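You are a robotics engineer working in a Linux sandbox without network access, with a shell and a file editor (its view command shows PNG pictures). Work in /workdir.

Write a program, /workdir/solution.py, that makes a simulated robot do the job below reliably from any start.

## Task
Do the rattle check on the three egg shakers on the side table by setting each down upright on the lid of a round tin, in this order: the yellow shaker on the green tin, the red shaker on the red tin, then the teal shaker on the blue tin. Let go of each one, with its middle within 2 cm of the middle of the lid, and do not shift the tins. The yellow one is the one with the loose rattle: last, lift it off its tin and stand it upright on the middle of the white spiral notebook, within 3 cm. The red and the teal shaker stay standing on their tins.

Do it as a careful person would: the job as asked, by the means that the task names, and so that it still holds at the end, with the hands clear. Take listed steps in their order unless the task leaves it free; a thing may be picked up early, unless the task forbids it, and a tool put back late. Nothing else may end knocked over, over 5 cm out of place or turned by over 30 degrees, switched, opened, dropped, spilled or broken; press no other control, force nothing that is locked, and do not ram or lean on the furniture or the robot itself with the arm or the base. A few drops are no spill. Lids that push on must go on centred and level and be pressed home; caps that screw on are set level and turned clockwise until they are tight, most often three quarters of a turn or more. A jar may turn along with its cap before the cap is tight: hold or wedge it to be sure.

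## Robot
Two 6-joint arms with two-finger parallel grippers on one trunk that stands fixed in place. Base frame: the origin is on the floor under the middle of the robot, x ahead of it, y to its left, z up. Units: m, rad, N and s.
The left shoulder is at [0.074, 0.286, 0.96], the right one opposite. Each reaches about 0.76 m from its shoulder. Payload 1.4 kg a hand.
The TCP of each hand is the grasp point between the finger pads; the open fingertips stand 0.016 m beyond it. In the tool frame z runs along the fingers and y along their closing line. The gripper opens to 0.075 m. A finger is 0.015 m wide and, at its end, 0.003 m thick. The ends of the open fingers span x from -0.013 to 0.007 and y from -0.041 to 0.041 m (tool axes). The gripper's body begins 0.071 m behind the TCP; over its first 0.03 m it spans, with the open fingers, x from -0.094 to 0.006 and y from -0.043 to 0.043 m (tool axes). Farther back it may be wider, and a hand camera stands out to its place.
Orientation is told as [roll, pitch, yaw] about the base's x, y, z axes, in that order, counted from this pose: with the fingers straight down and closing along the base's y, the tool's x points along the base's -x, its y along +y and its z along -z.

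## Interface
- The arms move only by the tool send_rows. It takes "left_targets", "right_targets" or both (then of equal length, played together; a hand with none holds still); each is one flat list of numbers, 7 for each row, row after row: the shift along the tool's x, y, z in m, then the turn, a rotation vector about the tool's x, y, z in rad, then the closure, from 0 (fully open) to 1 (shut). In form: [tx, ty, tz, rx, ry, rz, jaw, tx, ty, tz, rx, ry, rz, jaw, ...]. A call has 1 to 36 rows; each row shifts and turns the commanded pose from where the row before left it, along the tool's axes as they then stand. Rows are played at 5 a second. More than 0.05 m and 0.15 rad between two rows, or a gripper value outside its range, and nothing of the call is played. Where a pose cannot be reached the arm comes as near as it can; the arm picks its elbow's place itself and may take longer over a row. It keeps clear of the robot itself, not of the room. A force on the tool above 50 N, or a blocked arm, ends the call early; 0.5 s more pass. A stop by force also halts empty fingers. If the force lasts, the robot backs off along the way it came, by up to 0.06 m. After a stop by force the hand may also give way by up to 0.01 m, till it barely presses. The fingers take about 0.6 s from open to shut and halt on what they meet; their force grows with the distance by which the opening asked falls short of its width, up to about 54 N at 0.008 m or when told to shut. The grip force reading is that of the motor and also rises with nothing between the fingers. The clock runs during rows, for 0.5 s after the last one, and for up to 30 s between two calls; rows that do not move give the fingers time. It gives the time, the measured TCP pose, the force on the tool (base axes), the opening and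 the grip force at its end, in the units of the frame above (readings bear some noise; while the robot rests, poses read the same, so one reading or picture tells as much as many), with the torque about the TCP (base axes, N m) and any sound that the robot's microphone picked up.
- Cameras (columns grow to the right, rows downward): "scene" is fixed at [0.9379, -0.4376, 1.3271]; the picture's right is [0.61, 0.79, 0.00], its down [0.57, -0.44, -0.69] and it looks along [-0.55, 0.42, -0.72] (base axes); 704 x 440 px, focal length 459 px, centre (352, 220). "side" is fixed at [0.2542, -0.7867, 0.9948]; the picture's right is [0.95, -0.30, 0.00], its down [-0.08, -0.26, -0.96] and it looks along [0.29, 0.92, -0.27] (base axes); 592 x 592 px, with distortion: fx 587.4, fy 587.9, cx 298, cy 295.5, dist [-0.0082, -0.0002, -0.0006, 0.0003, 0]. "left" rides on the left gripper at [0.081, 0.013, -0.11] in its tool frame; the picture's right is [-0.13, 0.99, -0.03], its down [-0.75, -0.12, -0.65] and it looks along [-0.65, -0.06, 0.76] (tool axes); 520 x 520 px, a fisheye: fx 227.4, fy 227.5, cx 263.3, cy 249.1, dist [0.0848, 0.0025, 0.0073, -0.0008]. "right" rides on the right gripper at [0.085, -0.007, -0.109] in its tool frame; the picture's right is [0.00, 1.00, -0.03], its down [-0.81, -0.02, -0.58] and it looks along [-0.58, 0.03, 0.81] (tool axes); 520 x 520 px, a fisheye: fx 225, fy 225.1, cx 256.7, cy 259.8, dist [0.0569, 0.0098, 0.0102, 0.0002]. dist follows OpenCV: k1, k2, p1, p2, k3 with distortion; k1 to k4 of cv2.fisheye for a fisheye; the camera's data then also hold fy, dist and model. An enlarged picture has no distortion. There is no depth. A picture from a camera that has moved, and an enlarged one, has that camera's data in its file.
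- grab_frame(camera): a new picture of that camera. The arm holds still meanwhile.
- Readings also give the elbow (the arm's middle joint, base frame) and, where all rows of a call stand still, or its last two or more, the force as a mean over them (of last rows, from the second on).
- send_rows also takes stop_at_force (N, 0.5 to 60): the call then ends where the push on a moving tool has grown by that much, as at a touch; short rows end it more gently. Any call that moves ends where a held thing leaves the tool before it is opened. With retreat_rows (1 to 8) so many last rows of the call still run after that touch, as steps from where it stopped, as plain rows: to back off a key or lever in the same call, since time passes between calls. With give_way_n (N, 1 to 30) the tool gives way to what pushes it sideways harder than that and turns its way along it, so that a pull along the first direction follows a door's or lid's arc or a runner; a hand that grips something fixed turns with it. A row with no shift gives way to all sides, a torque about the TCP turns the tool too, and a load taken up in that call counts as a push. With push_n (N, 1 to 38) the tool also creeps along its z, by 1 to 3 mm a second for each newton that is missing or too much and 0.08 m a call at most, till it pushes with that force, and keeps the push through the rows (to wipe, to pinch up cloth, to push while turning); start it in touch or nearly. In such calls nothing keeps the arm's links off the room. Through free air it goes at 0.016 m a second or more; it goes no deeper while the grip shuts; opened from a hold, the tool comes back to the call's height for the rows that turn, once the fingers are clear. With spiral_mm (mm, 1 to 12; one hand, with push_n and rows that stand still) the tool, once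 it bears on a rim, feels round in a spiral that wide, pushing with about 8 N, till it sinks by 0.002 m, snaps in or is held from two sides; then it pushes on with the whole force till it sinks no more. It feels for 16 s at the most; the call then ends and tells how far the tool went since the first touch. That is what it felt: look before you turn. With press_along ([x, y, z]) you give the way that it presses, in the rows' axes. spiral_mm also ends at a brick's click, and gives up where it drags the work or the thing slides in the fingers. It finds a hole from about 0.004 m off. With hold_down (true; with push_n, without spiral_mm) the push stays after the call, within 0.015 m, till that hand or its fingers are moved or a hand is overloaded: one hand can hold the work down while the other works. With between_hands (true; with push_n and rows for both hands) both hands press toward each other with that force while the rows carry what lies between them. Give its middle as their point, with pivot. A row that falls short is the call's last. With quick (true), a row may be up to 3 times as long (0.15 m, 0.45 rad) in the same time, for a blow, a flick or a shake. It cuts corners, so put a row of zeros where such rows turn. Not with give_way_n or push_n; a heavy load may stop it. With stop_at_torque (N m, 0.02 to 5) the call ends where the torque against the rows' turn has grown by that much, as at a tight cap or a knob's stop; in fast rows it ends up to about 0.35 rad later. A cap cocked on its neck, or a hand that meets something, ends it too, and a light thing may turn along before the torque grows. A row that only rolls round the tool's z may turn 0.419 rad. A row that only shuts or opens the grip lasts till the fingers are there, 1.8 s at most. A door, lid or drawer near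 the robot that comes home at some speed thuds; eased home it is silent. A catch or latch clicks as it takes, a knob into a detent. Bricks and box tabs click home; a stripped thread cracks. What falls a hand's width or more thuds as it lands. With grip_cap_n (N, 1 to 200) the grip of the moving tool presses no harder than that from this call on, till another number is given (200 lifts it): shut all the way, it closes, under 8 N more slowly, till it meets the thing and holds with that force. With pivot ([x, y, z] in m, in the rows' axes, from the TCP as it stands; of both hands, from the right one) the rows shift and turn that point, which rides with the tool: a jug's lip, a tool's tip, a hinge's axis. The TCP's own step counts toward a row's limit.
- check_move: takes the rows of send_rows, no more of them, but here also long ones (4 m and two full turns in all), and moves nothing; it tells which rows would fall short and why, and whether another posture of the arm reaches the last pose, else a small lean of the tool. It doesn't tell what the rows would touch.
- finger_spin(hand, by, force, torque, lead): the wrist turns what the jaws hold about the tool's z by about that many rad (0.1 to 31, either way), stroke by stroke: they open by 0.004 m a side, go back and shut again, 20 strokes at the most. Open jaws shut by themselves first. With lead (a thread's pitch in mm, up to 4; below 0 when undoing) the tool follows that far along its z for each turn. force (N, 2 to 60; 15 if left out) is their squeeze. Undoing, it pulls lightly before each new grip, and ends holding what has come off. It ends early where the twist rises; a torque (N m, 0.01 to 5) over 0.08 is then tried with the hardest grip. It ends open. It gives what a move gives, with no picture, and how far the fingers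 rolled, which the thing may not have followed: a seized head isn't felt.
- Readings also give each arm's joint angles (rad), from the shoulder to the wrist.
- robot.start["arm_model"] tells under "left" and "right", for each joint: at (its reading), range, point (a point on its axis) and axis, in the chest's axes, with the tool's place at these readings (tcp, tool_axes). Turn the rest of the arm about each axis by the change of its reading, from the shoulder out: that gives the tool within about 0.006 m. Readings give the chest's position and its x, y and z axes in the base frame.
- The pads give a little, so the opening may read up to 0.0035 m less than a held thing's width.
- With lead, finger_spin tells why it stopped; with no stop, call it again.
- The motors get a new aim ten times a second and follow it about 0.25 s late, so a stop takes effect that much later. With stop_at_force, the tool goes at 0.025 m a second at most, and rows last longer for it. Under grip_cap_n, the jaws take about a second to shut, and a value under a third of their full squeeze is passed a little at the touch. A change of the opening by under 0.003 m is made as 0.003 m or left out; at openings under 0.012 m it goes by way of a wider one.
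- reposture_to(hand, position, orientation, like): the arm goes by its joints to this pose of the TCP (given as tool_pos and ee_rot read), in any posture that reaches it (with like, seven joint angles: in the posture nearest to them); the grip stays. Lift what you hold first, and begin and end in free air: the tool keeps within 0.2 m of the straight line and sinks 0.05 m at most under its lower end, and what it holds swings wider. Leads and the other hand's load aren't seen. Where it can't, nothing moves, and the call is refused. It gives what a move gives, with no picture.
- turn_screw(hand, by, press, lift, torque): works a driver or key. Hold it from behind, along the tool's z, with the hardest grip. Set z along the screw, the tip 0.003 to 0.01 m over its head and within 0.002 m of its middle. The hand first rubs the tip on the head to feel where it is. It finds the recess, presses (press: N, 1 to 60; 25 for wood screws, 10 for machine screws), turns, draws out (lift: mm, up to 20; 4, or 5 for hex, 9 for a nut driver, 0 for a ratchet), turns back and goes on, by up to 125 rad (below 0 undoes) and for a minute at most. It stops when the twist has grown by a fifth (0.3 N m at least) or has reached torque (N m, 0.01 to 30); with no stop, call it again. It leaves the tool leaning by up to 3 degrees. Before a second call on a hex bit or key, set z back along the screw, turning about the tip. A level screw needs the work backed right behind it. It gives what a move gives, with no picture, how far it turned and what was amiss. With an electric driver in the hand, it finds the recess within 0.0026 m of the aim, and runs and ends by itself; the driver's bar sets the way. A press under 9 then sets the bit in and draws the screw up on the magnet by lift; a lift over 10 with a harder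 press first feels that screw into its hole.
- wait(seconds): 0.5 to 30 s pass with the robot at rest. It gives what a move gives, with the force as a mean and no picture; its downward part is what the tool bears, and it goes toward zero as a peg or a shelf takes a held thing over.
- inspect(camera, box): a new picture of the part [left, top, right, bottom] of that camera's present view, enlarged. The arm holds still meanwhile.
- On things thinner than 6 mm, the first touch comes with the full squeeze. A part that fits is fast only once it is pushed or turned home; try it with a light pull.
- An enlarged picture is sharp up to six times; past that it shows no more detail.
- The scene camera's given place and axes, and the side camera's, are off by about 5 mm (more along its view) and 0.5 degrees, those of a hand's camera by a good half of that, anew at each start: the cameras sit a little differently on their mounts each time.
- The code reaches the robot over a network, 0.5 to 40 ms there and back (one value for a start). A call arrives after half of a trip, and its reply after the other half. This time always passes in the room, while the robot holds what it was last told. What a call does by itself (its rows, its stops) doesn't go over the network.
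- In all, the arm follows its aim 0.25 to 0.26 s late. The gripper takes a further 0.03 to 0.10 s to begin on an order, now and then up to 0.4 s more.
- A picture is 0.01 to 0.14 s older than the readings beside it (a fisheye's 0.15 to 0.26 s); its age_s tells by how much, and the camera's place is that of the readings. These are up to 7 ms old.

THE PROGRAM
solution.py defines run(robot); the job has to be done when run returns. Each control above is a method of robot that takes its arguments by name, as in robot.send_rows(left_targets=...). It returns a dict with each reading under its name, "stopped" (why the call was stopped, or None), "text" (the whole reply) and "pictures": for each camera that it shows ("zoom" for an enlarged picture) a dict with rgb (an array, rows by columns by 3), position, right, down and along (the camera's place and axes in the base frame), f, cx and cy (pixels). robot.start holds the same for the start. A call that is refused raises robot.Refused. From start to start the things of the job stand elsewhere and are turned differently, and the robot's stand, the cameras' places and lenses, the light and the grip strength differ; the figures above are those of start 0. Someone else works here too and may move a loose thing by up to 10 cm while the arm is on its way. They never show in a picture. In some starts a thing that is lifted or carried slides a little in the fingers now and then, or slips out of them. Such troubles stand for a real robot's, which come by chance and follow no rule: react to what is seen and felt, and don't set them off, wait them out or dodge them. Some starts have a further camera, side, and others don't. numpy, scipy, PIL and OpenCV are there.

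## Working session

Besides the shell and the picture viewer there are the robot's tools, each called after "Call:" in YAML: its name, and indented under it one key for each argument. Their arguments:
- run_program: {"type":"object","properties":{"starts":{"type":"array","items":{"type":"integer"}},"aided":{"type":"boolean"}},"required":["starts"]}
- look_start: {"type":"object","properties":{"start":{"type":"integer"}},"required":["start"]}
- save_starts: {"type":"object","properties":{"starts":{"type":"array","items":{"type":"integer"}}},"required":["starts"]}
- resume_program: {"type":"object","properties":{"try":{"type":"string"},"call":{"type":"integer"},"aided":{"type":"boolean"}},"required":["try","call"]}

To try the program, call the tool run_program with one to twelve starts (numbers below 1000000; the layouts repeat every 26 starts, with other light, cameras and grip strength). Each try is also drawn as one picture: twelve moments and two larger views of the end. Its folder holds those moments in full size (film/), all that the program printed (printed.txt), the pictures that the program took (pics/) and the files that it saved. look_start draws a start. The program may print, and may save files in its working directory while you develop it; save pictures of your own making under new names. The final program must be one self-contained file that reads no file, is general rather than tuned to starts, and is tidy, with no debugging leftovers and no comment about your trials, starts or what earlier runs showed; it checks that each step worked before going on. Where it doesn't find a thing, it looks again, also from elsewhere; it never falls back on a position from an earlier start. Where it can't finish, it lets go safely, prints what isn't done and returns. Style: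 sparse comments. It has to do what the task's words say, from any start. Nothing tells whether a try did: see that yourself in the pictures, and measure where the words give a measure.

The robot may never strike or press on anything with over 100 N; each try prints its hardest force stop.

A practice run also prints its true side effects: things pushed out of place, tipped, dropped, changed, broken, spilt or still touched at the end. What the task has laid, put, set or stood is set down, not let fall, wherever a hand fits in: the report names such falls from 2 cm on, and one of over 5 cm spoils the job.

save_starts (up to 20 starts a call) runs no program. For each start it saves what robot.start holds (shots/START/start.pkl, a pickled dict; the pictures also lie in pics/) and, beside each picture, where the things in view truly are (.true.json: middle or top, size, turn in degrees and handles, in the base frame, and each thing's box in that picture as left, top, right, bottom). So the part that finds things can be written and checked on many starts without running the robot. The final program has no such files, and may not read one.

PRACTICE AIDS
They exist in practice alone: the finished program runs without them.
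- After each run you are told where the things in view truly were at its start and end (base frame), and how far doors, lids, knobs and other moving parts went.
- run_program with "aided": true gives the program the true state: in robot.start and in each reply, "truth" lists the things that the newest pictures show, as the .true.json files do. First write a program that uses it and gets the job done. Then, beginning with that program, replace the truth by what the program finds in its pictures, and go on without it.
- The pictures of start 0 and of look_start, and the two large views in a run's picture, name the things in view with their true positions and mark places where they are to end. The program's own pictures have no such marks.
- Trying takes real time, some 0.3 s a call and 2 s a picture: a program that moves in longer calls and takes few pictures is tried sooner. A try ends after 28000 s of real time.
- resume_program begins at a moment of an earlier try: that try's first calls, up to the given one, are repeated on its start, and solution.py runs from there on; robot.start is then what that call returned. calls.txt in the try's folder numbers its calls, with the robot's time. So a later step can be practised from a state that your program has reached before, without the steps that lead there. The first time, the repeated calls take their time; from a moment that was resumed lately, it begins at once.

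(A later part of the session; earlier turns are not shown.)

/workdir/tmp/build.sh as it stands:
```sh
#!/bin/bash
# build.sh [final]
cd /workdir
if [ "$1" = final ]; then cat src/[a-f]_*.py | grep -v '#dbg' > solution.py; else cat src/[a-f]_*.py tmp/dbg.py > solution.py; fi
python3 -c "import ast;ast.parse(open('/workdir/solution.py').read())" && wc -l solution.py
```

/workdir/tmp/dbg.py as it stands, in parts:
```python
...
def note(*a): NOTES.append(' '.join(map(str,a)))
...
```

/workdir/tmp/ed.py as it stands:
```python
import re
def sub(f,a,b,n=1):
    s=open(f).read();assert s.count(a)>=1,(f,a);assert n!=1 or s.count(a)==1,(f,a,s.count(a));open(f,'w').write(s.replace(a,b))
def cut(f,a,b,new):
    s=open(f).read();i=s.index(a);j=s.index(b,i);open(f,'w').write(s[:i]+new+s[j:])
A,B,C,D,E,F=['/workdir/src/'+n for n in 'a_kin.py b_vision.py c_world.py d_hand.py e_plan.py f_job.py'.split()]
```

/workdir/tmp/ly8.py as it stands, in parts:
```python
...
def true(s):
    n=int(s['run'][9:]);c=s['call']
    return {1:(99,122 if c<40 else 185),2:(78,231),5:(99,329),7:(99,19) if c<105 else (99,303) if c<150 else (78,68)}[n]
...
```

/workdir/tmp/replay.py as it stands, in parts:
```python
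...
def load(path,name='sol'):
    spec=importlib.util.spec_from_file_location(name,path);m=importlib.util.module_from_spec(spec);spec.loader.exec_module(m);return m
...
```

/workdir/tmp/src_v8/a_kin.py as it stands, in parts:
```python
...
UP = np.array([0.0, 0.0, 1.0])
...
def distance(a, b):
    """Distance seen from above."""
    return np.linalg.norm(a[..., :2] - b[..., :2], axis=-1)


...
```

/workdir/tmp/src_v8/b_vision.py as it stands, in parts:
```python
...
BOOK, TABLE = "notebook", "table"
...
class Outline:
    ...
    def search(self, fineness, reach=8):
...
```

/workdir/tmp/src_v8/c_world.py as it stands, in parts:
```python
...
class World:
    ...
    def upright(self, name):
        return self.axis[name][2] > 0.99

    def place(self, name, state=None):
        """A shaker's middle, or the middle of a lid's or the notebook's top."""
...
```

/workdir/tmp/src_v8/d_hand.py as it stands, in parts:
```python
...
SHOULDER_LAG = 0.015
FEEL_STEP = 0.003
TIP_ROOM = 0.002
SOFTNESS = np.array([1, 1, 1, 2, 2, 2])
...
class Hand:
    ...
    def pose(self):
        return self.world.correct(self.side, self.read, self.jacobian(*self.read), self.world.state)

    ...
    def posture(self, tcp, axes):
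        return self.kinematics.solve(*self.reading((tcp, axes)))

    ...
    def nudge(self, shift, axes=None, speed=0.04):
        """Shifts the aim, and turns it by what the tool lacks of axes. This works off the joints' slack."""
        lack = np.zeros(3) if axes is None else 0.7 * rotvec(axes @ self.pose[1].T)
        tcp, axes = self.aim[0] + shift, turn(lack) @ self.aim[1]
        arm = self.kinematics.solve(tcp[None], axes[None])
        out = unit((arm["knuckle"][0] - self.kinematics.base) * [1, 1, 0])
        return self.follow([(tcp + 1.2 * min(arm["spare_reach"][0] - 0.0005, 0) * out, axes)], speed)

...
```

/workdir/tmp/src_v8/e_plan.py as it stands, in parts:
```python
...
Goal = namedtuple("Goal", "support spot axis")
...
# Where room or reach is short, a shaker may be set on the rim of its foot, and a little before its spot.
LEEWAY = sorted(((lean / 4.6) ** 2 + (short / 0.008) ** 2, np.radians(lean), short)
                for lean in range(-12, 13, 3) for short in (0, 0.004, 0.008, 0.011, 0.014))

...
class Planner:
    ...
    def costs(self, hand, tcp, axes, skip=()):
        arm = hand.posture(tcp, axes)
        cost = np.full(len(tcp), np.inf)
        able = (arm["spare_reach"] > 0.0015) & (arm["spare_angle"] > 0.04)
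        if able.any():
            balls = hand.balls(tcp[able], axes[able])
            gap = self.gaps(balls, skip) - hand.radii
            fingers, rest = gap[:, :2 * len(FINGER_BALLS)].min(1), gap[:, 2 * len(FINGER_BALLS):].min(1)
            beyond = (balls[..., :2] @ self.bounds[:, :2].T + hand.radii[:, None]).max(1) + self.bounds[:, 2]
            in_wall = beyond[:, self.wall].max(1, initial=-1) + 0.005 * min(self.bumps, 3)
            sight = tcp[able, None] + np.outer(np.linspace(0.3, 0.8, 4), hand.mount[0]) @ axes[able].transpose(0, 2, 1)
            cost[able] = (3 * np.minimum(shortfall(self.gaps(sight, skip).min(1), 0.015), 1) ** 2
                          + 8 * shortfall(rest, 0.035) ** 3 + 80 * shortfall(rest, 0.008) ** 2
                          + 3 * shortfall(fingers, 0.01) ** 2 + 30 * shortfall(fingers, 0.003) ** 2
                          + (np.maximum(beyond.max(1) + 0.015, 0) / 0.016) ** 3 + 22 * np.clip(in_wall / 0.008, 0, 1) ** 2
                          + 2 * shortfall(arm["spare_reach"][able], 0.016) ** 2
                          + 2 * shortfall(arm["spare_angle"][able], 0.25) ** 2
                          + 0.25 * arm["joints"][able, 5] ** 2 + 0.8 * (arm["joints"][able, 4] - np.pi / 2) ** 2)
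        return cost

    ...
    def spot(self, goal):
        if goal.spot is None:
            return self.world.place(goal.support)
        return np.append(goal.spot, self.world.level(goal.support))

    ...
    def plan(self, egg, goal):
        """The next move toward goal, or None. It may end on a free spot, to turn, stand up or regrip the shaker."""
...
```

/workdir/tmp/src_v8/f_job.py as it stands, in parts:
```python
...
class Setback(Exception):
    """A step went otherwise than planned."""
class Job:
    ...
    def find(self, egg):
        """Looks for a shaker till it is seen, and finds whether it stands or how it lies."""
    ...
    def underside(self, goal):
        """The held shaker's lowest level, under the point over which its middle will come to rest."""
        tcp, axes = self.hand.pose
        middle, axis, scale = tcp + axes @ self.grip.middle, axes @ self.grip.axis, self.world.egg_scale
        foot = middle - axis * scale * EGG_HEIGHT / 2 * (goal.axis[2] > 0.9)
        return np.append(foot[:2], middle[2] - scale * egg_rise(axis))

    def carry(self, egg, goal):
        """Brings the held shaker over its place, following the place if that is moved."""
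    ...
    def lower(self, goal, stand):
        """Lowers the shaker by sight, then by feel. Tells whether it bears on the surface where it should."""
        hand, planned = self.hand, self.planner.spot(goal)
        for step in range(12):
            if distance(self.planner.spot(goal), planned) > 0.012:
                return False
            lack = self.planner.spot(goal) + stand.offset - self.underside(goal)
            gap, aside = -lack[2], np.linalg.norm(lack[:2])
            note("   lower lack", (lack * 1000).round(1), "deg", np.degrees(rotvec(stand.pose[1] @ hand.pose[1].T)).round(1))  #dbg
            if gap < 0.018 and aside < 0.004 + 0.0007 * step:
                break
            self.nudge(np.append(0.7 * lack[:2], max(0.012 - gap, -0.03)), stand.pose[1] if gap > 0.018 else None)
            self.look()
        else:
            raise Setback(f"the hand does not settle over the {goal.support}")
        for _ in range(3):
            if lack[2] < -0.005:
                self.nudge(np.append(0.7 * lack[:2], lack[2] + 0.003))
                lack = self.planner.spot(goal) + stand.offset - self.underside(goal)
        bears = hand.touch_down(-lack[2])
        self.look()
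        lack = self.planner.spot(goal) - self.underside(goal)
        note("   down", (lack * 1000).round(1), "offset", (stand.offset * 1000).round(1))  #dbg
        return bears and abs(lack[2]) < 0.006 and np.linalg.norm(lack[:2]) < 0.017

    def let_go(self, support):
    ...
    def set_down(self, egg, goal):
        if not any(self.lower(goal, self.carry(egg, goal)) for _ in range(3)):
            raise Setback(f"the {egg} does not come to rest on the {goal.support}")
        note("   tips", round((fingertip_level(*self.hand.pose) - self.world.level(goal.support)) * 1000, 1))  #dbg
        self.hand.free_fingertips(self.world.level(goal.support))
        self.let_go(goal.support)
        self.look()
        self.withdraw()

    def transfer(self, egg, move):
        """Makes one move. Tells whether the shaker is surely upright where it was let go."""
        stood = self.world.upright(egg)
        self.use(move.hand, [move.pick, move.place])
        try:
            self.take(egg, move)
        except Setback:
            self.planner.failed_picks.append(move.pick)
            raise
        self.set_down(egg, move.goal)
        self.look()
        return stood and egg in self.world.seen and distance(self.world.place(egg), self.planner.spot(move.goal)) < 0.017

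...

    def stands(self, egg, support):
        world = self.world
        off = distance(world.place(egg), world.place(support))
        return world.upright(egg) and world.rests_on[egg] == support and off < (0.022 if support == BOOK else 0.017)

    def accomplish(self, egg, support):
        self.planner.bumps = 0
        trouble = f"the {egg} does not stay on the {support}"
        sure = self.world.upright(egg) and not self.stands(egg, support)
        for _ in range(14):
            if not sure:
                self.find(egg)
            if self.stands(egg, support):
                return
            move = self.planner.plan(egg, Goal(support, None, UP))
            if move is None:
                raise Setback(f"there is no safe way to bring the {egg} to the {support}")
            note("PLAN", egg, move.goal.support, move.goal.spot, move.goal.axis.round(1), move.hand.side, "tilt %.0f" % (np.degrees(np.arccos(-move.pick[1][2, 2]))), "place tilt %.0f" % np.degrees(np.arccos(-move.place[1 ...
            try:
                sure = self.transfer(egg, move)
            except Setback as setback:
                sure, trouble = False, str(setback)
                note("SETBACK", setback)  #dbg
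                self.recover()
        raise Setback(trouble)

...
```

View /workdir/runs/020_start75/film.png

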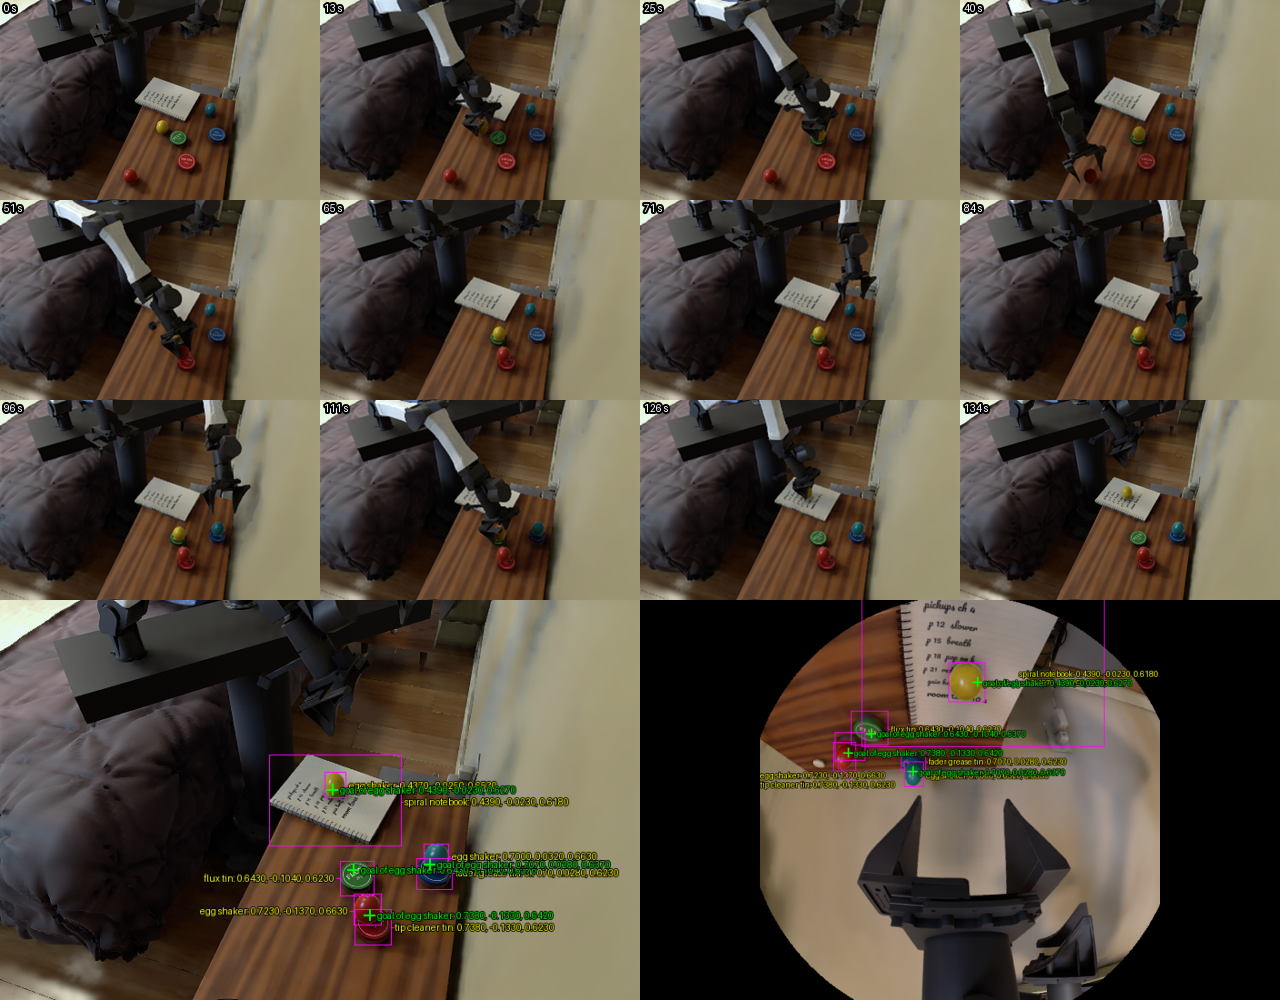

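```bash
cd /workdir && grep -vE "held|route" runs/020_start74/notes.txt | cut -c1-220 | head -150
```

```text
no side camera
   book scene 0.86 [0.3947 0.0294]
   book left 1.0 [0.3877 0.0344]
   book right 0.97 [0.391  0.0285]
  [0 t0] all rs,ts,ys,rt,bt,gt,nn dh-7.4 sc 0.948 0.976
   plans [np.float64(0.0)]
PLAN yellow shaker green tin None [0. 0. 1.] right tilt 32 place tilt 32 [-4.1  0.   1.1]
  [2 t6.7] look ys?,bt?,rs,ts,rt,gt z112 off [-19. -16. -25.] dh-5.1 sc 0.949 0.974 | egg [0.448, -0.115, 0.586] tilt 0 up -0.0
   take lack [58.5 11.2 66.2] deg [ 1.3 -0.9  0.1]
  [4 t8.7] look rs,ts,ys,gt,rt z86 off [-19. -17. -25.] dh-4.9 sc 0.953 0.974 | egg [0.448, -0.115, 0.586] tilt 0 up -0.0
   take lack [33.9  1.3 50.5] deg [ 0.2  0.  -0.5]
  [6 t10.4] look rs,ys z55 off [-19. -17. -24.] dh-4.4 sc 0.955 0.974 | egg [0.448, -0.115, 0.586] tilt 0 up -0.0
   take lack [13.1 -0.  26.9] deg [ 0.4 -0.6 -0.5]
  [8 t12.0] look rs,ys z35 off [-18. -17. -24.] dh-3.9 sc 0.956 0.973 | egg [0.448, -0.115, 0.586] tilt 0 up -0.0
   take lack [ 7.6 -0.2  6.5] deg [-0.2 -0.1 -0.1]
  [10 t13.4] look ys,rs z26 off [-18. -17. -23.] dh-3.9 sc 0.956 0.973 | egg [0.448, -0.115, 0.586] tilt 0 up -0.0
   take lack [-0.1 -0.5  0.4] deg [-0.2 -0.2 -0.1]
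  [12 t17.2] look ts,rs z26 off [-19. -17. -23.] dh-3.8 sc 0.957 0.973 | egg [0.448, -0.115, 0.586] tilt 0 up -0.0 est-true [-26.3   3.9  -4.8] esttilt 0
  [14 t21.2] look ts,gt,rt z69 off [-28. -11. -28.] dh-5.5 sc 0.969 0.981 | egg [0.568, -0.029, 0.627] tilt 0 up 41.0 est-true [-20.4   8.9  -4.9] esttilt 1
   lower lack [ 13.   -3.5 -19.7] deg [ 0.3 -0.7 -0.6]
  [16 t22.9] look ts,gt?,rt? z61 off [-32.  -8. -29.] dh-5.9 sc 0.969 0.980 | egg [0.574, -0.026, 0.62] tilt 0 up 34.0 est-true [-20.3   9.   -6.1] esttilt 0
   lower lack [  7.3  -6.5 -12. ] deg [ 0.1 -0.5 -0.5]
  [18 t24.1] look ts,gt?,rt? z60 off [-32.  -7. -29.] dh-5.9 sc 0.969 0.980 | egg [0.576, -0.031, 0.618] tilt 0 up 32.0 est-true [-19.4  10.   -5.5] esttilt 0
   lower lack [  4.6  -2.5 -10.6] deg [ 0.1 -0.5 -0.3]
   sink gap 3.5 sunk 0.3 [ 0.5869 -0.0186  0.6343] [1.7 2.4 6.9]
   sink gap 3.2 sunk 2.8 [ 0.5848 -0.0194  0.6315] [1.6 2.7 7.1]
   sink gap 0.4 sunk 1.0 [ 0.5845 -0.0193  0.6305] [3.4 3.9 9.1]
  [24 t29.4] look ts,gt?,rt? z49 off [-33.  -8. -29.] dh-5.9 sc 0.969 0.980 | egg [0.577, -0.032, 0.608] tilt 0 up 22.0 est-true [-20.8   8.9  -5.9] esttilt 1
   down [ 5.2 -0.1 -0.1] offset [ 0.  0. -0.]
   tips 10.2
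  [26 t31.2] look ys,gt?,ts,rt? z49 off [-33.  -8. -29.] dh-5.9 sc 0.969 0.980 | egg [0.577, -0.033, 0.608] tilt 0 up 22.0
  [28 t34.1] look gt?,ys,rt?,ts,bt z144 off [-29.  -7. -30.] dh-6.4 sc 0.970 0.980 | egg [0.577, -0.033, 0.608] tilt 0 up 22.0
DONE ('yellow shaker', 'green tin')
   plans [np.float64(0.0)]
PLAN red shaker red tin None [0. 0. 1.] right tilt 32 place tilt 32 [-4.1  0.   1. ]
  [30 t38.1] look rs,ys,gt?,bt,rt z112 off [-25.   3. -26.] dh-6.8 sc 0.971 0.981 | egg [0.575, -0.242, 0.586] tilt 0 up -0.0
   take lack [50.4 -1.2 70.1] deg [0.3 0.4 0.2]
  [32 t39.8] look rs,ys,gt?,rt z90 off [-25.   3. -25.] dh-6.6 sc 0.971 0.982 | egg [0.575, -0.242, 0.586] tilt 0 up -0.0
   take lack [35.9 -0.1 53.6] deg [-0.1  0.7  0.1]
  [34 t41.7] look ys,rs,rt? z60 off [-26.   3. -24.] dh-6.6 sc 0.970 0.982 | egg [0.575, -0.242, 0.586] tilt 0 up -0.0
   take lack [14.9 -0.4 30.8] deg [ 0.  -0.1  0.2]
  [36 t43.5] look rs,ys,rt? z34 off [-28.   3. -25.] dh-6.8 sc 0.971 0.982 | egg [0.575, -0.242, 0.586] tilt 0 up -0.0
   take lack [4.  0.6 7. ] deg [ 0.  -0.1  0.2]
  [38 t44.9] look rs,ys,rt? z25 off [-28.   3. -25.] dh-6.9 sc 0.971 0.981 | egg [0.575, -0.242, 0.586] tilt 0 up -0.0
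   take lack [-2.6  0.7  0.3] deg [-0.  -0.3  0.2]
  [40 t48.7] look ys,rt? z25 off [-28.   2. -25.] dh-6.9 sc 0.971 0.981 | egg [0.575, -0.242, 0.586] tilt 0 up -0.0 est-true [-19.5   7.   -5.7] esttilt 1
  [42 t52.4] look ys,ts,gt?,rt? z61 off [-30.  -4. -28.] dh-7.1 sc 0.972 0.982 | egg [0.595, -0.14, 0.622] tilt 0 up 36.0 est-true [-19.3   9.7  -6.6] esttilt 0
   lower lack [ -1.2   2.  -14.7] deg [-0.2  0.2  0.3]
   sink gap 2.0 sunk 0.4 [ 0.6007 -0.1255  0.6271] [ 1.5 -0.8  4.5]
   sink gap 1.6 sunk 1.1 [ 0.5999 -0.1253  0.626 ] [3.1 0.2 6.4]
  [47 t56.7] look ys,rt?,ts,gt? z47 off [-31.  -4. -28.] dh-7.1 sc 0.971 0.982 | egg [0.591, -0.138, 0.608] tilt 1 up 22.0 est-true [-20.2   9.3  -6. ] esttilt 1
   down [ 4.2  0.6 -1.2] offset [ 0.  0. -0.]
   tips 8.3
  [49 t58.5] look rs,ys,rt?,ts,gt? z47 off [-32.  -4. -28.] dh-6.9 sc 0.971 0.982 | egg [0.59, -0.138, 0.608] tilt 0 up 22.0
  [51 t61.4] look rs?,rt?,ys,ts,gt?,bt z145 off [-28.  -3. -29.] dh-7.4 sc 0.972 0.983 | egg [0.59, -0.138, 0.608] tilt 0 up 22.0
DONE ('red shaker', 'red tin')
   plans [np.float64(2.3)]
PLAN teal shaker blue tin None [0. 0. 1.] left tilt 46 place tilt 49 [-5.3  0.   1.9]
  park right [ 0.4039 -0.1936  0.9199]
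  [54 t69.4] look ys,gt? z112 off [-18.  19. -14.] dh-6.8 sc 0.970 0.981 | egg [0.606, 0.072, 0.586] tilt 0 up -0.0
SETBACK the teal shaker is no longer as it was
   axis teal shaker 1 tilt 0 heading 0 fit 0.60 flipped 0.00 upright 0.60
   misfit scene teal shaker 5272 True False
   book scene 0.86 [0.3851 0.0323]
   book left 0.0 None
  [57 t71.6] all rs?,ys,ts,gt?,rt,bt,nn z149 off [-18.  19. -15.] dh-6.1 sc 0.969 0.980 | egg [0.606, 0.072, 0.586] tilt 0 up -0.0
  [57 t71.6] found rs?,ys,ts,gt?,rt,bt,nn z149 off [-18.  19. -15.] dh-6.1 sc 0.969 0.980 | egg [0.606, 0.072, 0.586] tilt 0 est tilt 0 on table err [-19.6  13.2  -6. ] up -0.0
   plans [np.float64(1.8)]
PLAN teal shaker blue tin None [0. 0. 1.] left tilt 46 place tilt 49 [-5.3  0.   1.9]
  [59 t76.8] look ts?,ys,gt?,bt z118 off [-17.  14. -19.] dh-6.2 sc 0.970 0.980 | egg [0.606, 0.072, 0.586] tilt 0 up -0.0
   take lack [69.6  3.2 62.3] deg [ 0.6  1.2 -0.1]
  [61 t78.9] look ts?,ys,gt? z86 off [-17.  14. -18.] dh-6.2 sc 0.970 0.980 | egg [0.606, 0.072, 0.586] tilt 0 up -0.0
   take lack [42.7  0.8 44.2] deg [-0.2 -0.4 -0. ]
  [63 t81.0] look ts?,ys,gt? z57 off [-17.  14. -18.] dh-6.2 sc 0.970 0.980 | egg [0.606, 0.072, 0.586] tilt 0 up -0.0
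   take lack [23.9 -2.1 21.7] deg [-0.3 -0.2 -0.2]
  [65 t82.7] look ys?,ts? z33 off [-18.  15. -19.] dh-6.5 sc 0.971 0.980 | egg [0.606, 0.072, 0.586] tilt 0 up -0.0
   take lack [ 4.3 -0.3  7.3] deg [-0.1 -0.1 -0.1]
  [67 t84.3] look ys?,ts? z26 off [-18.  15. -19.] dh-6.7 sc 0.971 0.980 | egg [0.606, 0.072, 0.586] tilt 0 up -0.0
   take lack [ 2.2 -1.1 -0.7] deg [ 0.1  0.5 -0.2]
  [69 t88.3] look ys? z26 off [-17.  15. -19.] dh-6.7 sc 0.971 0.980 | egg [0.607, 0.072, 0.587] tilt 0 up 1.0 est-true [-18.7  11.1  -6.6] esttilt 0
  [71 t92.4] look ys,gt?,bt? z64 off [-22.  20. -26.] dh-6.6 sc 0.974 0.982 | egg [0.654, 0.007, 0.625] tilt 3 up 39.0 est-true [-13.8   7.2  -6.8] esttilt 2
   lower lack [  7.   -6.  -16.6] deg [-0.8 -0.9 -0. ]
  [73 t93.9] look ys?,bt?,gt? z57 off [-25.  21. -28.] dh-6.9 sc 0.974 0.982 | egg [0.655, 0.005, 0.617] tilt 3 up 31.0 est-true [-12.3   6.7  -6.2] esttilt 2
   lower lack [ 6.1 -4.3 -9.5] deg [-0.9 -1.   0.1]
  [75 t95.2] look ys?,gt?,bt? z58 off [-27.  21. -30.] dh-6.9 sc 0.974 0.982 | egg [0.656, 0.004, 0.619] tilt 2 up 33.0 est-true [-11.2   5.8  -7.1] esttilt 2
   lower lack [  5.   -3.3 -10.6] deg [-1.  -1.2  0.2]
  [77 t96.6] look ys?,gt?,bt? z60 off [-28.  22. -29.] dh-6.9 sc 0.974 0.981 | egg [0.656, 0.004, 0.621] tilt 2 up 35.0 est-true [-11.    4.7  -6.8] esttilt 2
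   lower lack [  5.1  -2.5 -12.9] deg [-1.  -1.1  0.2]
   sink gap -2.9 sunk 0.4 [ 0.665  -0.0095  0.6245] [2.2 0.7 5.8]
   sink gap -3.3 sunk -2.9 [ 0.6684 -0.0108  0.6274] [ 7.2 -1.4 11.7]
  [83 t102.3] look ys?,bt?,gt? z48 off [-29.  22. -29.] dh-7.1 sc 0.974 0.981 | egg [0.655, 0.004, 0.608] tilt 3 up 22.0 est-true [-11.8   6.4  -6.6] esttilt 3
   down [11.1 -5.8 -0.2] offset [-3.6  1.8  0. ]
   tips 10.1
  [85 t104.3] look ys?,ts?,bt?,gt? z53 off [-25.  20. -19.] dh-7.1 sc 0.973 0.981 | egg [0.656, 0.004, 0.608] tilt 0 up 22.0
  [87 t107.2] look ys?,rs?,ts z144 off [-18.  17. -25.] dh-9.1 sc 0.975 0.982 | egg [0.656, 0.004, 0.608] tilt 0 up 22.0
DONE ('teal shaker', 'blue tin')
   plans [np.float64(0.2)]
PLAN yellow shaker notebook None [0. 0. 1.] right tilt 30 place tilt 30 [-4.   0.   0.8]
  park left [0.3736 0.2364 0.9199]
  [90 t116.9] look rs?,bt?,rt?,ts,gt?,ys z139 off [-24. -13. -30.] dh-9.0 sc 0.975 0.983 | egg [0.577, -0.033, 0.608] tilt 0 up 22.0
   take lack [47.8  1.1 77.9] deg [-0.   0.4  0.1]
  [92 t118.6] look rs?,ts,rt?,gt?,ys z109 off [-25. -13. -30.] dh-8.9 sc 0.974 0.983 | egg [0.577, -0.033, 0.608] tilt 0 up 22.0
   take lack [29.  -0.3 54. ] deg [ 0.2  0.1 -0. ]
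  [94 t120.3] look rs?,rt?,ys,gt? z77 off [-26. -13. -31.] dh-8.9 sc 0.974 0.983 | egg [0.577, -0.033, 0.608] tilt 0 up 22.0
   take lack [14.  -0.3 25.7] deg [0.4 0.1 0. ]
  [96 t121.9] look rs,ys,rt?,gt? z57 off [-28. -12. -31.] dh-9.0 sc 0.974 0.983 | egg [0.577, -0.033, 0.608] tilt 0 up 22.0
   take lack [ 3.8 -1.5  8.1] deg [-0.1  0.  -0.2]
  [98 t123.3] look rs?,ys,rt,gt? z48 off [-29. -12. -32.] dh-9.0 sc 0.974 0.983 | egg [0.577, -0.033, 0.608] tilt 0 up 22.0
   take lack [ 1.2 -1.5 -0.3] deg [-0.2  0.  -0.1]
  [100 t127.2] look rs?,rt?,gt? z47 off [-29. -12. -32.] dh-9.0 sc 0.974 0.983 | egg [0.576, -0.031, 0.608] tilt 0 up 22.0 est-true [-13.4   6.1  -9.3] esttilt 0
  [102 t132.1] look ts,gt z57 off [-15. -25. -27.] dh-9.9 sc 0.977 0.985 | egg [0.413, 0.021, 0.613] tilt 0 up 27.0 est-true [-24.5   6.6  -6. ] esttilt 0
   book scene 0.78 [0.3889 0.0253]
   book right 0.67 [0.3833 0.033 ]
  [104 t132.1] all rs?,ts,bt,rt,gt?,nn z57 off [-12. -25. -27.] dh-10.0 sc 0.977 0.985 | egg [0.413, 0.021, 0.613] tilt 0 up 27.0 est-true [-22.    6.9  -6.3] esttilt 1
   lower lack [ -7.6   1.4 -18.5] deg [ 0.5 -0.3  0.9]
  [106 t134.2] look ts,gt z51 off [-11. -26. -28.] dh-10.1 sc 0.978 0.986 | egg [0.413, 0.023, 0.608] tilt 1 up 22.0 est-true [-21.3   7.5  -7. ] esttilt 0
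   lower lack [ -8.4  -1.7 -12.9] deg [0.  0.3 0.6]
  [108 t135.3] look ts,gt z47 off [-11. -26. -28.] dh-10.1 sc 0.978 0.986 | egg [0.406, 0.021, 0.604] tilt 1 up 18.0 est-true [-21.    7.7  -7. ] esttilt 0
   lower lack [-1.6  0.5 -8.8] deg [0.3 0.  0.3]
   sink gap 2.1 sunk 0.2 [0.3899 0.0502 0.6174] [2.7 0.5 5.8]
   sink gap 1.9 sunk 0.3 [0.3898 0.05   0.6171] [4.8 2.6 8.5]
   sink gap 1.6 sunk 0.3 [0.3894 0.0505 0.6168] [ 6.6  5.4 11.2]
  [115 t141.4] look ts,gt z41 off [-11. -26. -28.] dh-10.1 sc 0.978 0.986 | egg [0.404, 0.021, 0.598] tilt 1 up 12.0 est-true [-21.2   7.4  -7.4] esttilt 0
   down [ 0.7  0.9 -2.5] offset [ 0.  0. -0.]
   tips 11.5
  [117 t143.2] look ts?,ys,gt z39 off [-11. -26. -30.] dh-10.1 sc 0.978 0.986 | egg [0.404, 0.021, 0.598] tilt 0 up 12.0
  [119 t146.1] look ys,ts,bt?,rt,gt z146 off [ -8. -22. -29.] dh-10.1 sc 0.978 0.986 | egg [0.404, 0.021, 0.598] tilt 0 up 12.0
DONE ('yellow shaker', 'notebook')
   book scene 0.83 [0.3894 0.0325]
   book right 0.77 [0.3888 0.0357]
  [122 t148.5] all rs?,ts,ys,bt,rt,gt,nn z211 off [ -6. -21. -29.] dh-10.0 sc 0.977 0.985 | egg [0.404, 0.021, 0.598] tilt 0 up 12.0
   axis teal shaker 2 tilt 0 heading 0 fit 0.74 flipped 0.00 upright 0.74
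   book scene 0.85 [0.3903 0.0322]
   book right 0.77 [0.3887 0.0364]
  [124 t148.5] all rs?,ts,ys,bt,rt,gt,nn z211 off [ -6. -21. -29.] dh-9.8 sc 0.977 0.985 | egg [0.404, 0.021, 0.598] tilt 0 up 12.0
  [124 t148.5] found rs?,ts,ys,bt,rt,gt,nn z211 off [ -6. -21. -29.] dh-9.8 sc 0.977 0.985 | egg [0.656, 0.004, 0.608] tilt 0 est tilt 0 on blue tin err [-12.5   6.6  -9.7] up 22.0
   plans [np.float64(1.0)]
PLAN teal shaker blue tin None [0. 0. 1.] right tilt 54 place tilt 54 [-5.8  0.   2.5]
  [126 t155.4] look bt?,ts z138 off [-15.  -6. -45.] dh-10.7 sc 0.979 0.988 | egg [0.656, 0.004, 0.608] tilt 0 up 22.0
   take lack [ 75.  -11.8  53.1] deg [ 0.   0.2 -0.9]
  [128 t157.4] look ts,bt? z106 off [-20.  -6. -44.] dh-11.1 sc 0.980 0.989 | egg [0.656, 0.004, 0.608] tilt 0 up 22.0
   take lack [45.9 -2.6 39.3] deg [-0.  -0.5 -0.2]
  [130 t159.2] look ts,bt? z78 off [-24.  -6. -46.] dh-11.5 sc 0.980 0.989 | egg [0.656, 0.004, 0.608] tilt 0 up 22.0
   take lack [24.9 -1.1 19.8] deg [-0.1  0.2 -0.1]
  [132 t160.9] look ts,bt?,gt? z54 off [-27.  -5. -47.] dh-11.7 sc 0.980 0.989 | egg [0.656, 0.004, 0.608] tilt 0 up 22.0
   take lack [ 5.5 -1.4  5.6] deg [-0.2  0.5 -0.1]
  [134 t162.1] look ts?,gt z46 off [-28.  -4. -48.] dh-11.7 sc 0.980 0.989 | egg [0.656, 0.004, 0.608] tilt 0 up 22.0
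   take lack [-0.8 -1.5  1.2] deg [-0.3  0.6 -0.1]
  [136 t166.0] look gt z44 off [-29.  -4. -48.] dh-11.7 sc 0.980 0.989 | egg [0.655, 0.005, 0.608] tilt 0 up 22.0 est-true [ -9.4   8.7 -11.7] esttilt 1
  [138 t168.5] look gt?,bt? z63 off [-28.  -3. -48.] dh-11.7 sc 0.980 0.989 | egg [0.664, -0.006, 0.627] tilt 0 up 41.0 est-true [ -9.2   7.7 -11. ] esttilt 1
```

```bash
cd /workdir && cat > tmp/offs.py <<'E'
"""planned offset, estimated and true offset of each set-down on a tin"""
import sys,glob,re,pickle,numpy as np
sys.path.insert(0,'/workdir')
rows=[]
for d in sorted(sum([glob.glob('/workdir/runs/'+a+'*') for a in sys.argv[1:]],[])):
    s,c=pickle.load(open(d+'/rec.pkl','rb'))
    L=open(d+'/notes.txt').read().split('\n')
    for j,l in enumerate(L):
        if l.startswith('PLAN'): plan=l;cost=L[j-1]
        m=re.search(r'down \[(.*)\] offset \[(.*)\]',l)
        if m and ' tin ' in plan:
            lack,off=[np.array(x.split(),float) for x in m.groups()]
            k=[int(re.match(r'  \[(\d+) ',x)[1]) for x in L[j:] if x.startswith('  [')]
            if len(k)<2: continue
            name={'green':'flux tin','red':'tip cleaner tin','blue':'fader grease tin'}[plan.split()[3]]
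            for i in range(k[1]-1,len(c)):
                T=[t for t in c[i][2].get('truth') or [] if 'size' in t]
                tin=[t for t in T if t['name']==name];eggs=[t for t in T if t['name']=='egg shaker']
                if tin and eggs and c[i][2].get('pictures'):
                    e=min(np.linalg.norm((np.array(t['centre'])-tin[0]['centre'])[:2]) for t in eggs);break
            side=re.search('left|right',plan)[0]
            elbow=[r for n,kw,r in c[:k[0]] if n=='send_rows'][-1][side+'_joint angles'][3]
            rows.append((e*1000,f"{d[14:]:12} {plan.split()[1]:6} {side:5} planned {np.linalg.norm(off):4.0f} est {np.linalg.norm(lack[:2]):4.1f} true {e*1000:4.1f} elbow {elbow:.2f} {plan[plan.index(' tilt'):]} {cost.strip()}"))
for e,l in sorted(rows,reverse=True)[:30]: print(l)
print(len(rows),np.percentile([r[0] for r in rows],[50,75,90,100]))
E
python3 tmp/offs.py 016 017 020
```

```text
017_start74  teal   left  planned    0 est  2.8 true 93.9 elbow 1.77  tilt 46 place tilt 49 [-5.3  0.   1.9] plans [np.float64(2.6)]
020_start74  teal   left  planned    4 est 12.5 true 17.0 elbow 0.26  tilt 46 place tilt 49 [-5.3  0.   1.9] plans [np.float64(1.8)]
017_start67  teal   left  planned   11 est 11.6 true 15.7 elbow 0.39  tilt 52 place tilt 55 [-2.6  0.   5.5] plans [np.float64(7.1)]
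020_start75  red    right planned   14 est 15.3 true 15.5 elbow 0.63  tilt 52 place tilt 58 [-2.4  0.   5.7] plans [np.float64(10.7), np.float64(18.8)]
016_start67  teal   left  planned   11 est 11.2 true 14.9 elbow 0.39  tilt 52 place tilt 55 [-2.6  0.   5.5] plans [np.float64(7.1)]
016_start75  red    right planned   14 est 10.9 true 13.6 elbow 0.61  tilt 52 place tilt 58 [-2.4  0.   5.7] plans [np.float64(11.1), np.float64(19.3)]
016_start70  teal   left  planned    8 est  8.0 true 13.4 elbow 0.60  tilt 44 place tilt 50 [-1.7  0.   5.1] plans [np.float64(4.3)]
017_start74  teal   left  planned    8 est 11.0 true 12.1 elbow 0.61  tilt 50 place tilt 53 [-2.1  0.   5.7] plans [np.float64(4.3)]
020_start60  teal   left  planned   11 est 11.9 true 12.0 elbow 0.60  tilt 46 place tilt 52 [-5.1  0.   2. ] plans [np.float64(5.2)]
016_start74  teal   left  planned    4 est  8.1 true 11.7 elbow 0.50  tilt 48 place tilt 51 [-1.9  0.   5.5] plans [np.float64(2.5)]
020_start74  teal   right planned    8 est 10.4 true 11.7 elbow 0.78  tilt 54 place tilt 54 [-5.8  0.   2.5] plans [np.float64(1.0)]
020_start70  teal   left  planned    8 est  8.9 true 10.3 elbow 0.62  tilt 42 place tilt 48 [-5.1  0.   1.5] plans [np.float64(4.1)]
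017_start75  red    right planned   11 est  9.0 true 10.2 elbow 0.61  tilt 50 place tilt 56 [-2.3  0.   5.5] plans [np.float64(9.7), np.float64(17.8)]
020_start52  teal   left  planned    8 est  6.1 true 10.0 elbow 0.41  tilt 48 place tilt 54 [-5.7  0.   1.7] plans [np.float64(4.5)]
016_start69  red    right planned    8 est  8.9 true  9.8 elbow 0.65  tilt 48 place tilt 51 [-1.8  0.   5.6] plans [np.float64(2.5)]
020_start60  red    right planned   11 est 10.7 true  9.5 elbow 0.73  tilt 46 place tilt 49 [-5.1  0.   2. ] plans [np.float64(2.0)]
016_start62  teal   left  planned   11 est 10.0 true  9.5 elbow 0.49  tilt 52 place tilt 58 [-2.5  0.   5.6] plans [np.float64(9.8), np.float64(15.9)]
016_start60  teal   left  planned    8 est  7.0 true  9.2 elbow 0.68  tilt 48 place tilt 54 [-1.7  0.   5.7] plans [np.float64(5.2)]
017_start52  teal   left  planned    8 est  6.6 true  8.9 elbow 0.44  tilt 48 place tilt 54 [-5.8  0.   1.7] plans [np.float64(4.3)]
017_start75  teal   left  planned    8 est  7.7 true  8.9 elbow 0.47  tilt 50 place tilt 56 [-2.3  0.   5.5] plans [np.float64(5.7)]
016_start75  teal   left  planned    8 est  6.1 true  8.9 elbow 0.42  tilt 50 place tilt 56 [-2.3  0.   5.5] plans [np.float64(5.8)]
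017_start70  teal   left  planned    4 est  5.5 true  8.9 elbow 0.59  tilt 42 place tilt 48 [-5.1  0.   1.5] plans [np.float64(4.1)]
017_start60  red    right planned   11 est  9.6 true  8.5 elbow 0.67  tilt 46 place tilt 49 [-5.1  0.   2.1] plans [np.float64(2.1)]
016_start60  red    right planned    8 est  8.2 true  8.2 elbow 0.72  tilt 46 place tilt 49 [-1.6  0.   5.6] plans [np.float64(2.5)]
017_start60  teal   left  planned    8 est  7.7 true  8.2 elbow 0.61  tilt 48 place tilt 54 [-1.7  0.   5.7] plans [np.float64(5.3)]
020_start75  teal   left  planned    8 est  6.7 true  8.1 elbow 0.56  tilt 50 place tilt 56 [-2.3  0.   5.5] plans [np.float64(5.9)]
017_start62  teal   left  planned   11 est 10.2 true  7.6 elbow 0.52  tilt 54 place tilt 60 [-2.6  0.   5.8] plans [np.float64(10.3), np.float64(16.9)]
016_start52  teal   left  planned    4 est  5.7 true  7.2 elbow 0.52  tilt 50 place tilt 53 [-2.4  0.   5.4] plans [np.float64(4.6)]
017_start58  red    right planned    0 est  7.6 true  7.1 elbow 1.17  tilt 32 place tilt 32 [-4.1  0.   1.1] plans [np.float64(0.0)]
016_start71  red    right planned    4 est  6.1 true  7.1 elbow 0.54  tilt 50 place tilt 56 [-2.3  0.   5.5] plans [np.float64(5.1)]
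80 [ 3.60555128  8.94427191 12.04573972 93.92017888]
```

```bash
cd /workdir && grep -E "SETBACK|found|PLAN|plans|!!|DONE" runs/017_start74/notes.txt | cut -c1-200; python3 - <<'E'
import json,glob,pickle
for s in (0,26,22,15,23,8,34):
    f=glob.glob(f'/workdir/shots/{s}/pics/*scene.true.json')
    T=json.load(open(f[0]))
    T=T if isinstance(T,list) else T.get('things',T)
    print(s,[(t['name'][:4],t.get('centre') or t.get('middle')) for t in T if t['name'].endswith(' tin')])
E
```

```text
   plans [np.float64(0.0)]
PLAN yellow shaker green tin None [0. 0. 1.] right tilt 32 place tilt 32 [-4.1  0.   1.1]
DONE ('yellow shaker', 'green tin')
   plans [np.float64(0.0)]
PLAN red shaker red tin None [0. 0. 1.] right tilt 32 place tilt 32 [-4.1  0.   1. ]
DONE ('red shaker', 'red tin')
   plans [np.float64(2.6)]
PLAN teal shaker blue tin None [0. 0. 1.] left tilt 46 place tilt 49 [-5.3  0.   1.9]
SETBACK the hand does not settle over the blue tin
  [104 t113.9] found ts,rs?,ys,gt?,rt,bt,nn z145 off [-14.  16. -19.] dh-9.0 sc 0.977 0.985 | egg [0.531, 0.121, 0.586] tilt 0 est tilt 0 on table err [-15.    9.6  -8.6] up -0.0
   plans [np.float64(4.3)]
PLAN teal shaker blue tin None [0. 0. 1.] left tilt 50 place tilt 53 [-2.1  0.   5.7]
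DONE ('teal shaker', 'blue tin')
   plans [np.float64(0.2)]
PLAN yellow shaker notebook None [0. 0. 1.] right tilt 30 place tilt 30 [-4.   0.   0.8]
DONE ('yellow shaker', 'notebook')
0 [('flux', [0.596, -0.127, 0.636]), ('tip ', [0.688, -0.215, 0.636]), ('fade', [0.684, -0.016, 0.636])]
26 [('flux', [0.596, -0.127, 0.636]), ('tip ', [0.688, -0.215, 0.636]), ('fade', [0.684, -0.016, 0.636])]
22 [('flux', [0.581, -0.033, 0.57]), ('tip ', [0.593, -0.138, 0.57]), ('fade', [0.668, -0.002, 0.57])]
15 [('flux', [0.65, -0.093, 0.63]), ('tip ', [0.724, -0.204, 0.63]), ('fade', [0.71, 0.014, 0.63])]
23 [('flux', [0.643, -0.104, 0.623]), ('tip ', [0.738, -0.133, 0.623]), ('fade', [0.705, 0.029, 0.623])]
8 [('flux', [0.564, 0.021, 0.571]), ('tip ', [0.665, -0.046, 0.571]), ('fade', [0.688, 0.085, 0.571])]
34 [('flux', [0.564, 0.021, 0.571]), ('tip ', [0.665, -0.046, 0.571]), ('fade', [0.688, 0.085, 0.571])]
```

```bash
cd /workdir && python3 - <<'E'
import sys;sys.path.insert(0,'tmp')
from ed import *
sub(D,'arm["spare_reach"][0] - 0.0005','arm["spare_reach"][0] - SPARE_REACH')
sub(D,"FEEL_STEP = 0.003\n","SPARE_REACH = 0.003\nFEEL_STEP = 0.003\n")
sub(E,'''LEEWAY = sorted(((lean / 4.6) ** 2 + (short / 0.008) ** 2, np.radians(lean), short)
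                for lean in range(-12, 13, 3) for short in (0, 0.004, 0.008, 0.011, 0.014))''',
'''LEEWAY = sorted(((lean / 4.6) ** 2 + cost, np.radians(lean), short) for lean in range(-12, 13, 3)
                for short, cost in ((0, 0), (0.004, 0.25), (0.008, 1), (0.011, 2), (0.014, 3.5), (0.017, 12)))''')
sub(E,'(arm["spare_reach"] > 0.0015)','(arm["spare_reach"] > SPARE_REACH / 2)')
sub(F,'''            if distance(self.planner.spot(goal), planned) > 0.012:
                return False
            lack = self.planner.spot(goal) + stand.offset - self.underside(goal)
''','''            lack = self.planner.spot(goal) + stand.offset - self.underside(goal)
            arm = hand.posture(hand.pose[0][None] + lack, stand.pose[1][None])
            if distance(self.planner.spot(goal), planned) > 0.012 or arm["spare_reach"][0] < -0.001:
                note("   !! replan", arm["spare_reach"])  #dbg
                return False
''')
sub(F,'''np.linalg.norm(lack[:2]) < 0.017
''','''np.linalg.norm(lack[:2]) < max(0.017, np.linalg.norm(stand.offset) + 0.003)
''')
sub(F,"self.carry(egg, goal)) for _ in range(3))","self.carry(egg, goal)) for _ in range(4))")
sub(F,"self.planner.spot(move.goal)) < 0.017","self.planner.spot(move.goal)) < 0.011")
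cut(F,"    def stands(","            note(\"PLAN\"",'''    def stands(self, egg, support, margin=0.0005):
        world = self.world
        off = distance(world.place(egg), world.place(support))
        return world.upright(egg) and world.rests_on[egg] == support and off + margin < (0.025 if support == BOOK else 0.02)

    def accomplish(self, egg, support):
        self.planner.bumps, margin = 0, 0.003
        trouble = f"the {egg} does not stay on the {support}"
        sure = self.world.upright(egg) and not self.stands(egg, support)
        for _ in range(14):
            if not sure:
                self.find(egg)
            move = None if self.stands(egg, support, margin) else self.planner.plan(egg, Goal(support, None, UP))
            if self.stands(egg, support):
                if move is None:
                    return
                margin = 0.0005
            if move is None:
                raise Setback(f"there is no safe way to bring the {egg} to the {support}")
''')
E
tmp/build.sh; cat tmp/plans.py
```

```text
1668 solution.py
import sys,pickle,glob,time,copy,numpy as np
sys.path.insert(0,'/workdir/tmp')
from replay import *
S=load('/workdir/solution.py','cur');S.NOSIDE=False;S.report=lambda *a:None
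class R:
    class Refused(Exception): pass
    def __init__(s,n): s.start=pickle.load(open(f'shots/{n}/start.pkl','rb'))
    def __getattr__(s,n): raise Done()
def mk(n):
    job=S.Job(R(n));job.survey()
    for h in job.hands:
        def follow(aims,speed,h=h): h.read=h.aim=aims[-1];return True
        h.follow=follow
    return job
def do(job,egg,sup):
    w=job.world;o=''
    for k in range(6):
        if job.stands(egg,sup): return o,True
        S.NOTES.clear();t=time.process_time();m=job.planner.plan(egg,S.Goal(sup,None,S.UP));t=time.process_time()-t
        if m is None: return o+f' NOPLAN {t:.0f}s',False
        tl=lambda R:np.degrees(np.arccos(-R[2,2]))*-np.sign(R[2,0])
        o+=f" [{m.hand.side[0]} {S.NOTES[-1].split('plans')[1].replace('np.float64','').replace('(','').replace(')','').replace(' ','')} {tl(m.pick[1]):.0f}>{tl(m.place[1]):.0f}{'' if m.goal.spot is None else 'S' if m.goal.axis[2]>.9 else 'L'} {t:.0f}s"
        try:
            job.use(m.hand,[m.pick,m.place]);job.go((m.pick[0]+S.APPROACH*S.UP,m.pick[1]));m.hand.travel([m.pick],1)
            w.held=egg;job.grip=m.grip
            job.go((m.place[0]+S.UP*job.planner.hover(m.hand,m.place,egg),m.place[1]));m.hand.travel([m.place],1)
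        except S.Setback as e: o+=' NOROUTE';m.hand.travel([m.place],1);job.hand=m.hand
        o+=' r'+'/'.join('%.0f'%float(n.split()[1]) for n in S.NOTES if 'route' in n)+']'
        w.put(egg,job.planner.middle(m.goal),m.goal.axis,m.goal.support);job.grip=None;job.withdraw()
    return o,False
if __name__=='__main__':
  mode=sys.argv[1]
  for n in map(int,sys.argv[2:]):
    try: job=mk(n)
    except (Done,FileNotFoundError): print(n,'needs more views');continue
    if mode=='n': print(n,''.join(do(job,*s)[0] for s in S.STEPS),flush=True);continue
    rng=np.random.default_rng(n+int(mode));w=job.world
    for egg,sup in S.STEPS:
        for _ in range(200):
            a,b=w.place(egg),w.place(sup);p=a+(b-a)*rng.uniform(0,0.6)+rng.normal(0,0.04,3);p[2]=w.table+0.022
            on=w.support_at(p)
            if on==S.BOOK and w.book_gap(p)<-0.02: break
            if job.planner.gaps(p[None],[egg])[0]>0.0215 and S.distance(w.wood,p).min()<0.02: break
        w.put(egg,p,S.directions(99,rng.uniform(0,360))[0],on)
        o,ok=do(job,egg,sup);print(n,egg[0],on[0],p.round(2),o,flush=True)
        w.put(egg,w.place(sup),S.UP,sup)
```

Call:
save_starts:
  starts: [41,93,119,145,49,101,127,36,88,114,48,100,45,97,43,95,104,130,86,112]

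```text
shots/41: start.pkl, pics/000_scene.true.json, pics/000_right.true.json, pics/000_left.true.json, pics/000_side.true.json
shots/93: start.pkl, pics/000_scene.true.json, pics/000_right.true.json, pics/000_left.true.json, pics/000_side.true.json
shots/119: start.pkl, pics/000_scene.true.json, pics/000_right.true.json, pics/000_left.true.json, pics/000_side.true.json
shots/145: start.pkl, pics/000_scene.true.json, pics/000_right.true.json, pics/000_left.true.json, pics/000_side.true.json
shots/49: start.pkl, pics/000_scene.true.json, pics/000_right.true.json, pics/000_left.true.json, pics/000_side.true.json
shots/101: start.pkl, pics/000_scene.true.json, pics/000_right.true.json, pics/000_left.true.json, pics/000_side.true.json
shots/127: start.pkl, pics/000_scene.true.json, pics/000_right.true.json, pics/000_left.true.json, pics/000_side.true.json
shots/36: start.pkl, pics/000_scene.true.json, pics/000_right.true.json, pics/000_left.true.json, pics/000_side.true.json
shots/88: start.pkl, pics/000_scene.true.json, pics/000_right.true.json, pics/000_left.true.json, pics/000_side.true.json
shots/114: start.pkl, pics/000_scene.true.json, pics/000_right.true.json, pics/000_left.true.json, pics/000_side.true.json
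shots/48: start.pkl, pics/000_scene.true.json, pics/000_right.true.json, pics/000_left.true.json, pics/000_side.true.json
shots/100: start.pkl, pics/000_scene.true.json, pics/000_right.true.json, pics/000_left.true.json, pics/000_side.true.json
shots/45: start.pkl, pics/000_scene.true.json, pics/000_right.true.json, pics/000_left.true.json, pics/000_side.true.json
shots/97: start.pkl, pics/000_scene.true.json, pics/000_right.true.json, pics/000_left.true.json, pics/000_side.true.json
shots/43: start.pkl, pics/000_scene.true.json, pics/000_right.true.json, pics/000_left.true.json, pics/000_side.true.json
shots/95: start.pkl, pics/000_scene.true.json, pics/000_right.true.json, pics/000_left.true.json, pics/000_side.true.json
shots/104: start.pkl, pics/000_scene.true.json, pics/000_right.true.json, pics/000_left.true.json, pics/000_side.true.json
shots/130: start.pkl, pics/000_scene.true.json, pics/000_right.true.json, pics/000_left.true.json, pics/000_side.true.json
shots/86: start.pkl, pics/000_scene.true.json, pics/000_right.true.json, pics/000_left.true.json, pics/000_side.true.json
shots/112: start.pkl, pics/000_scene.true.json, pics/000_right.true.json, pics/000_left.true.json, pics/000_side.true.json
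```

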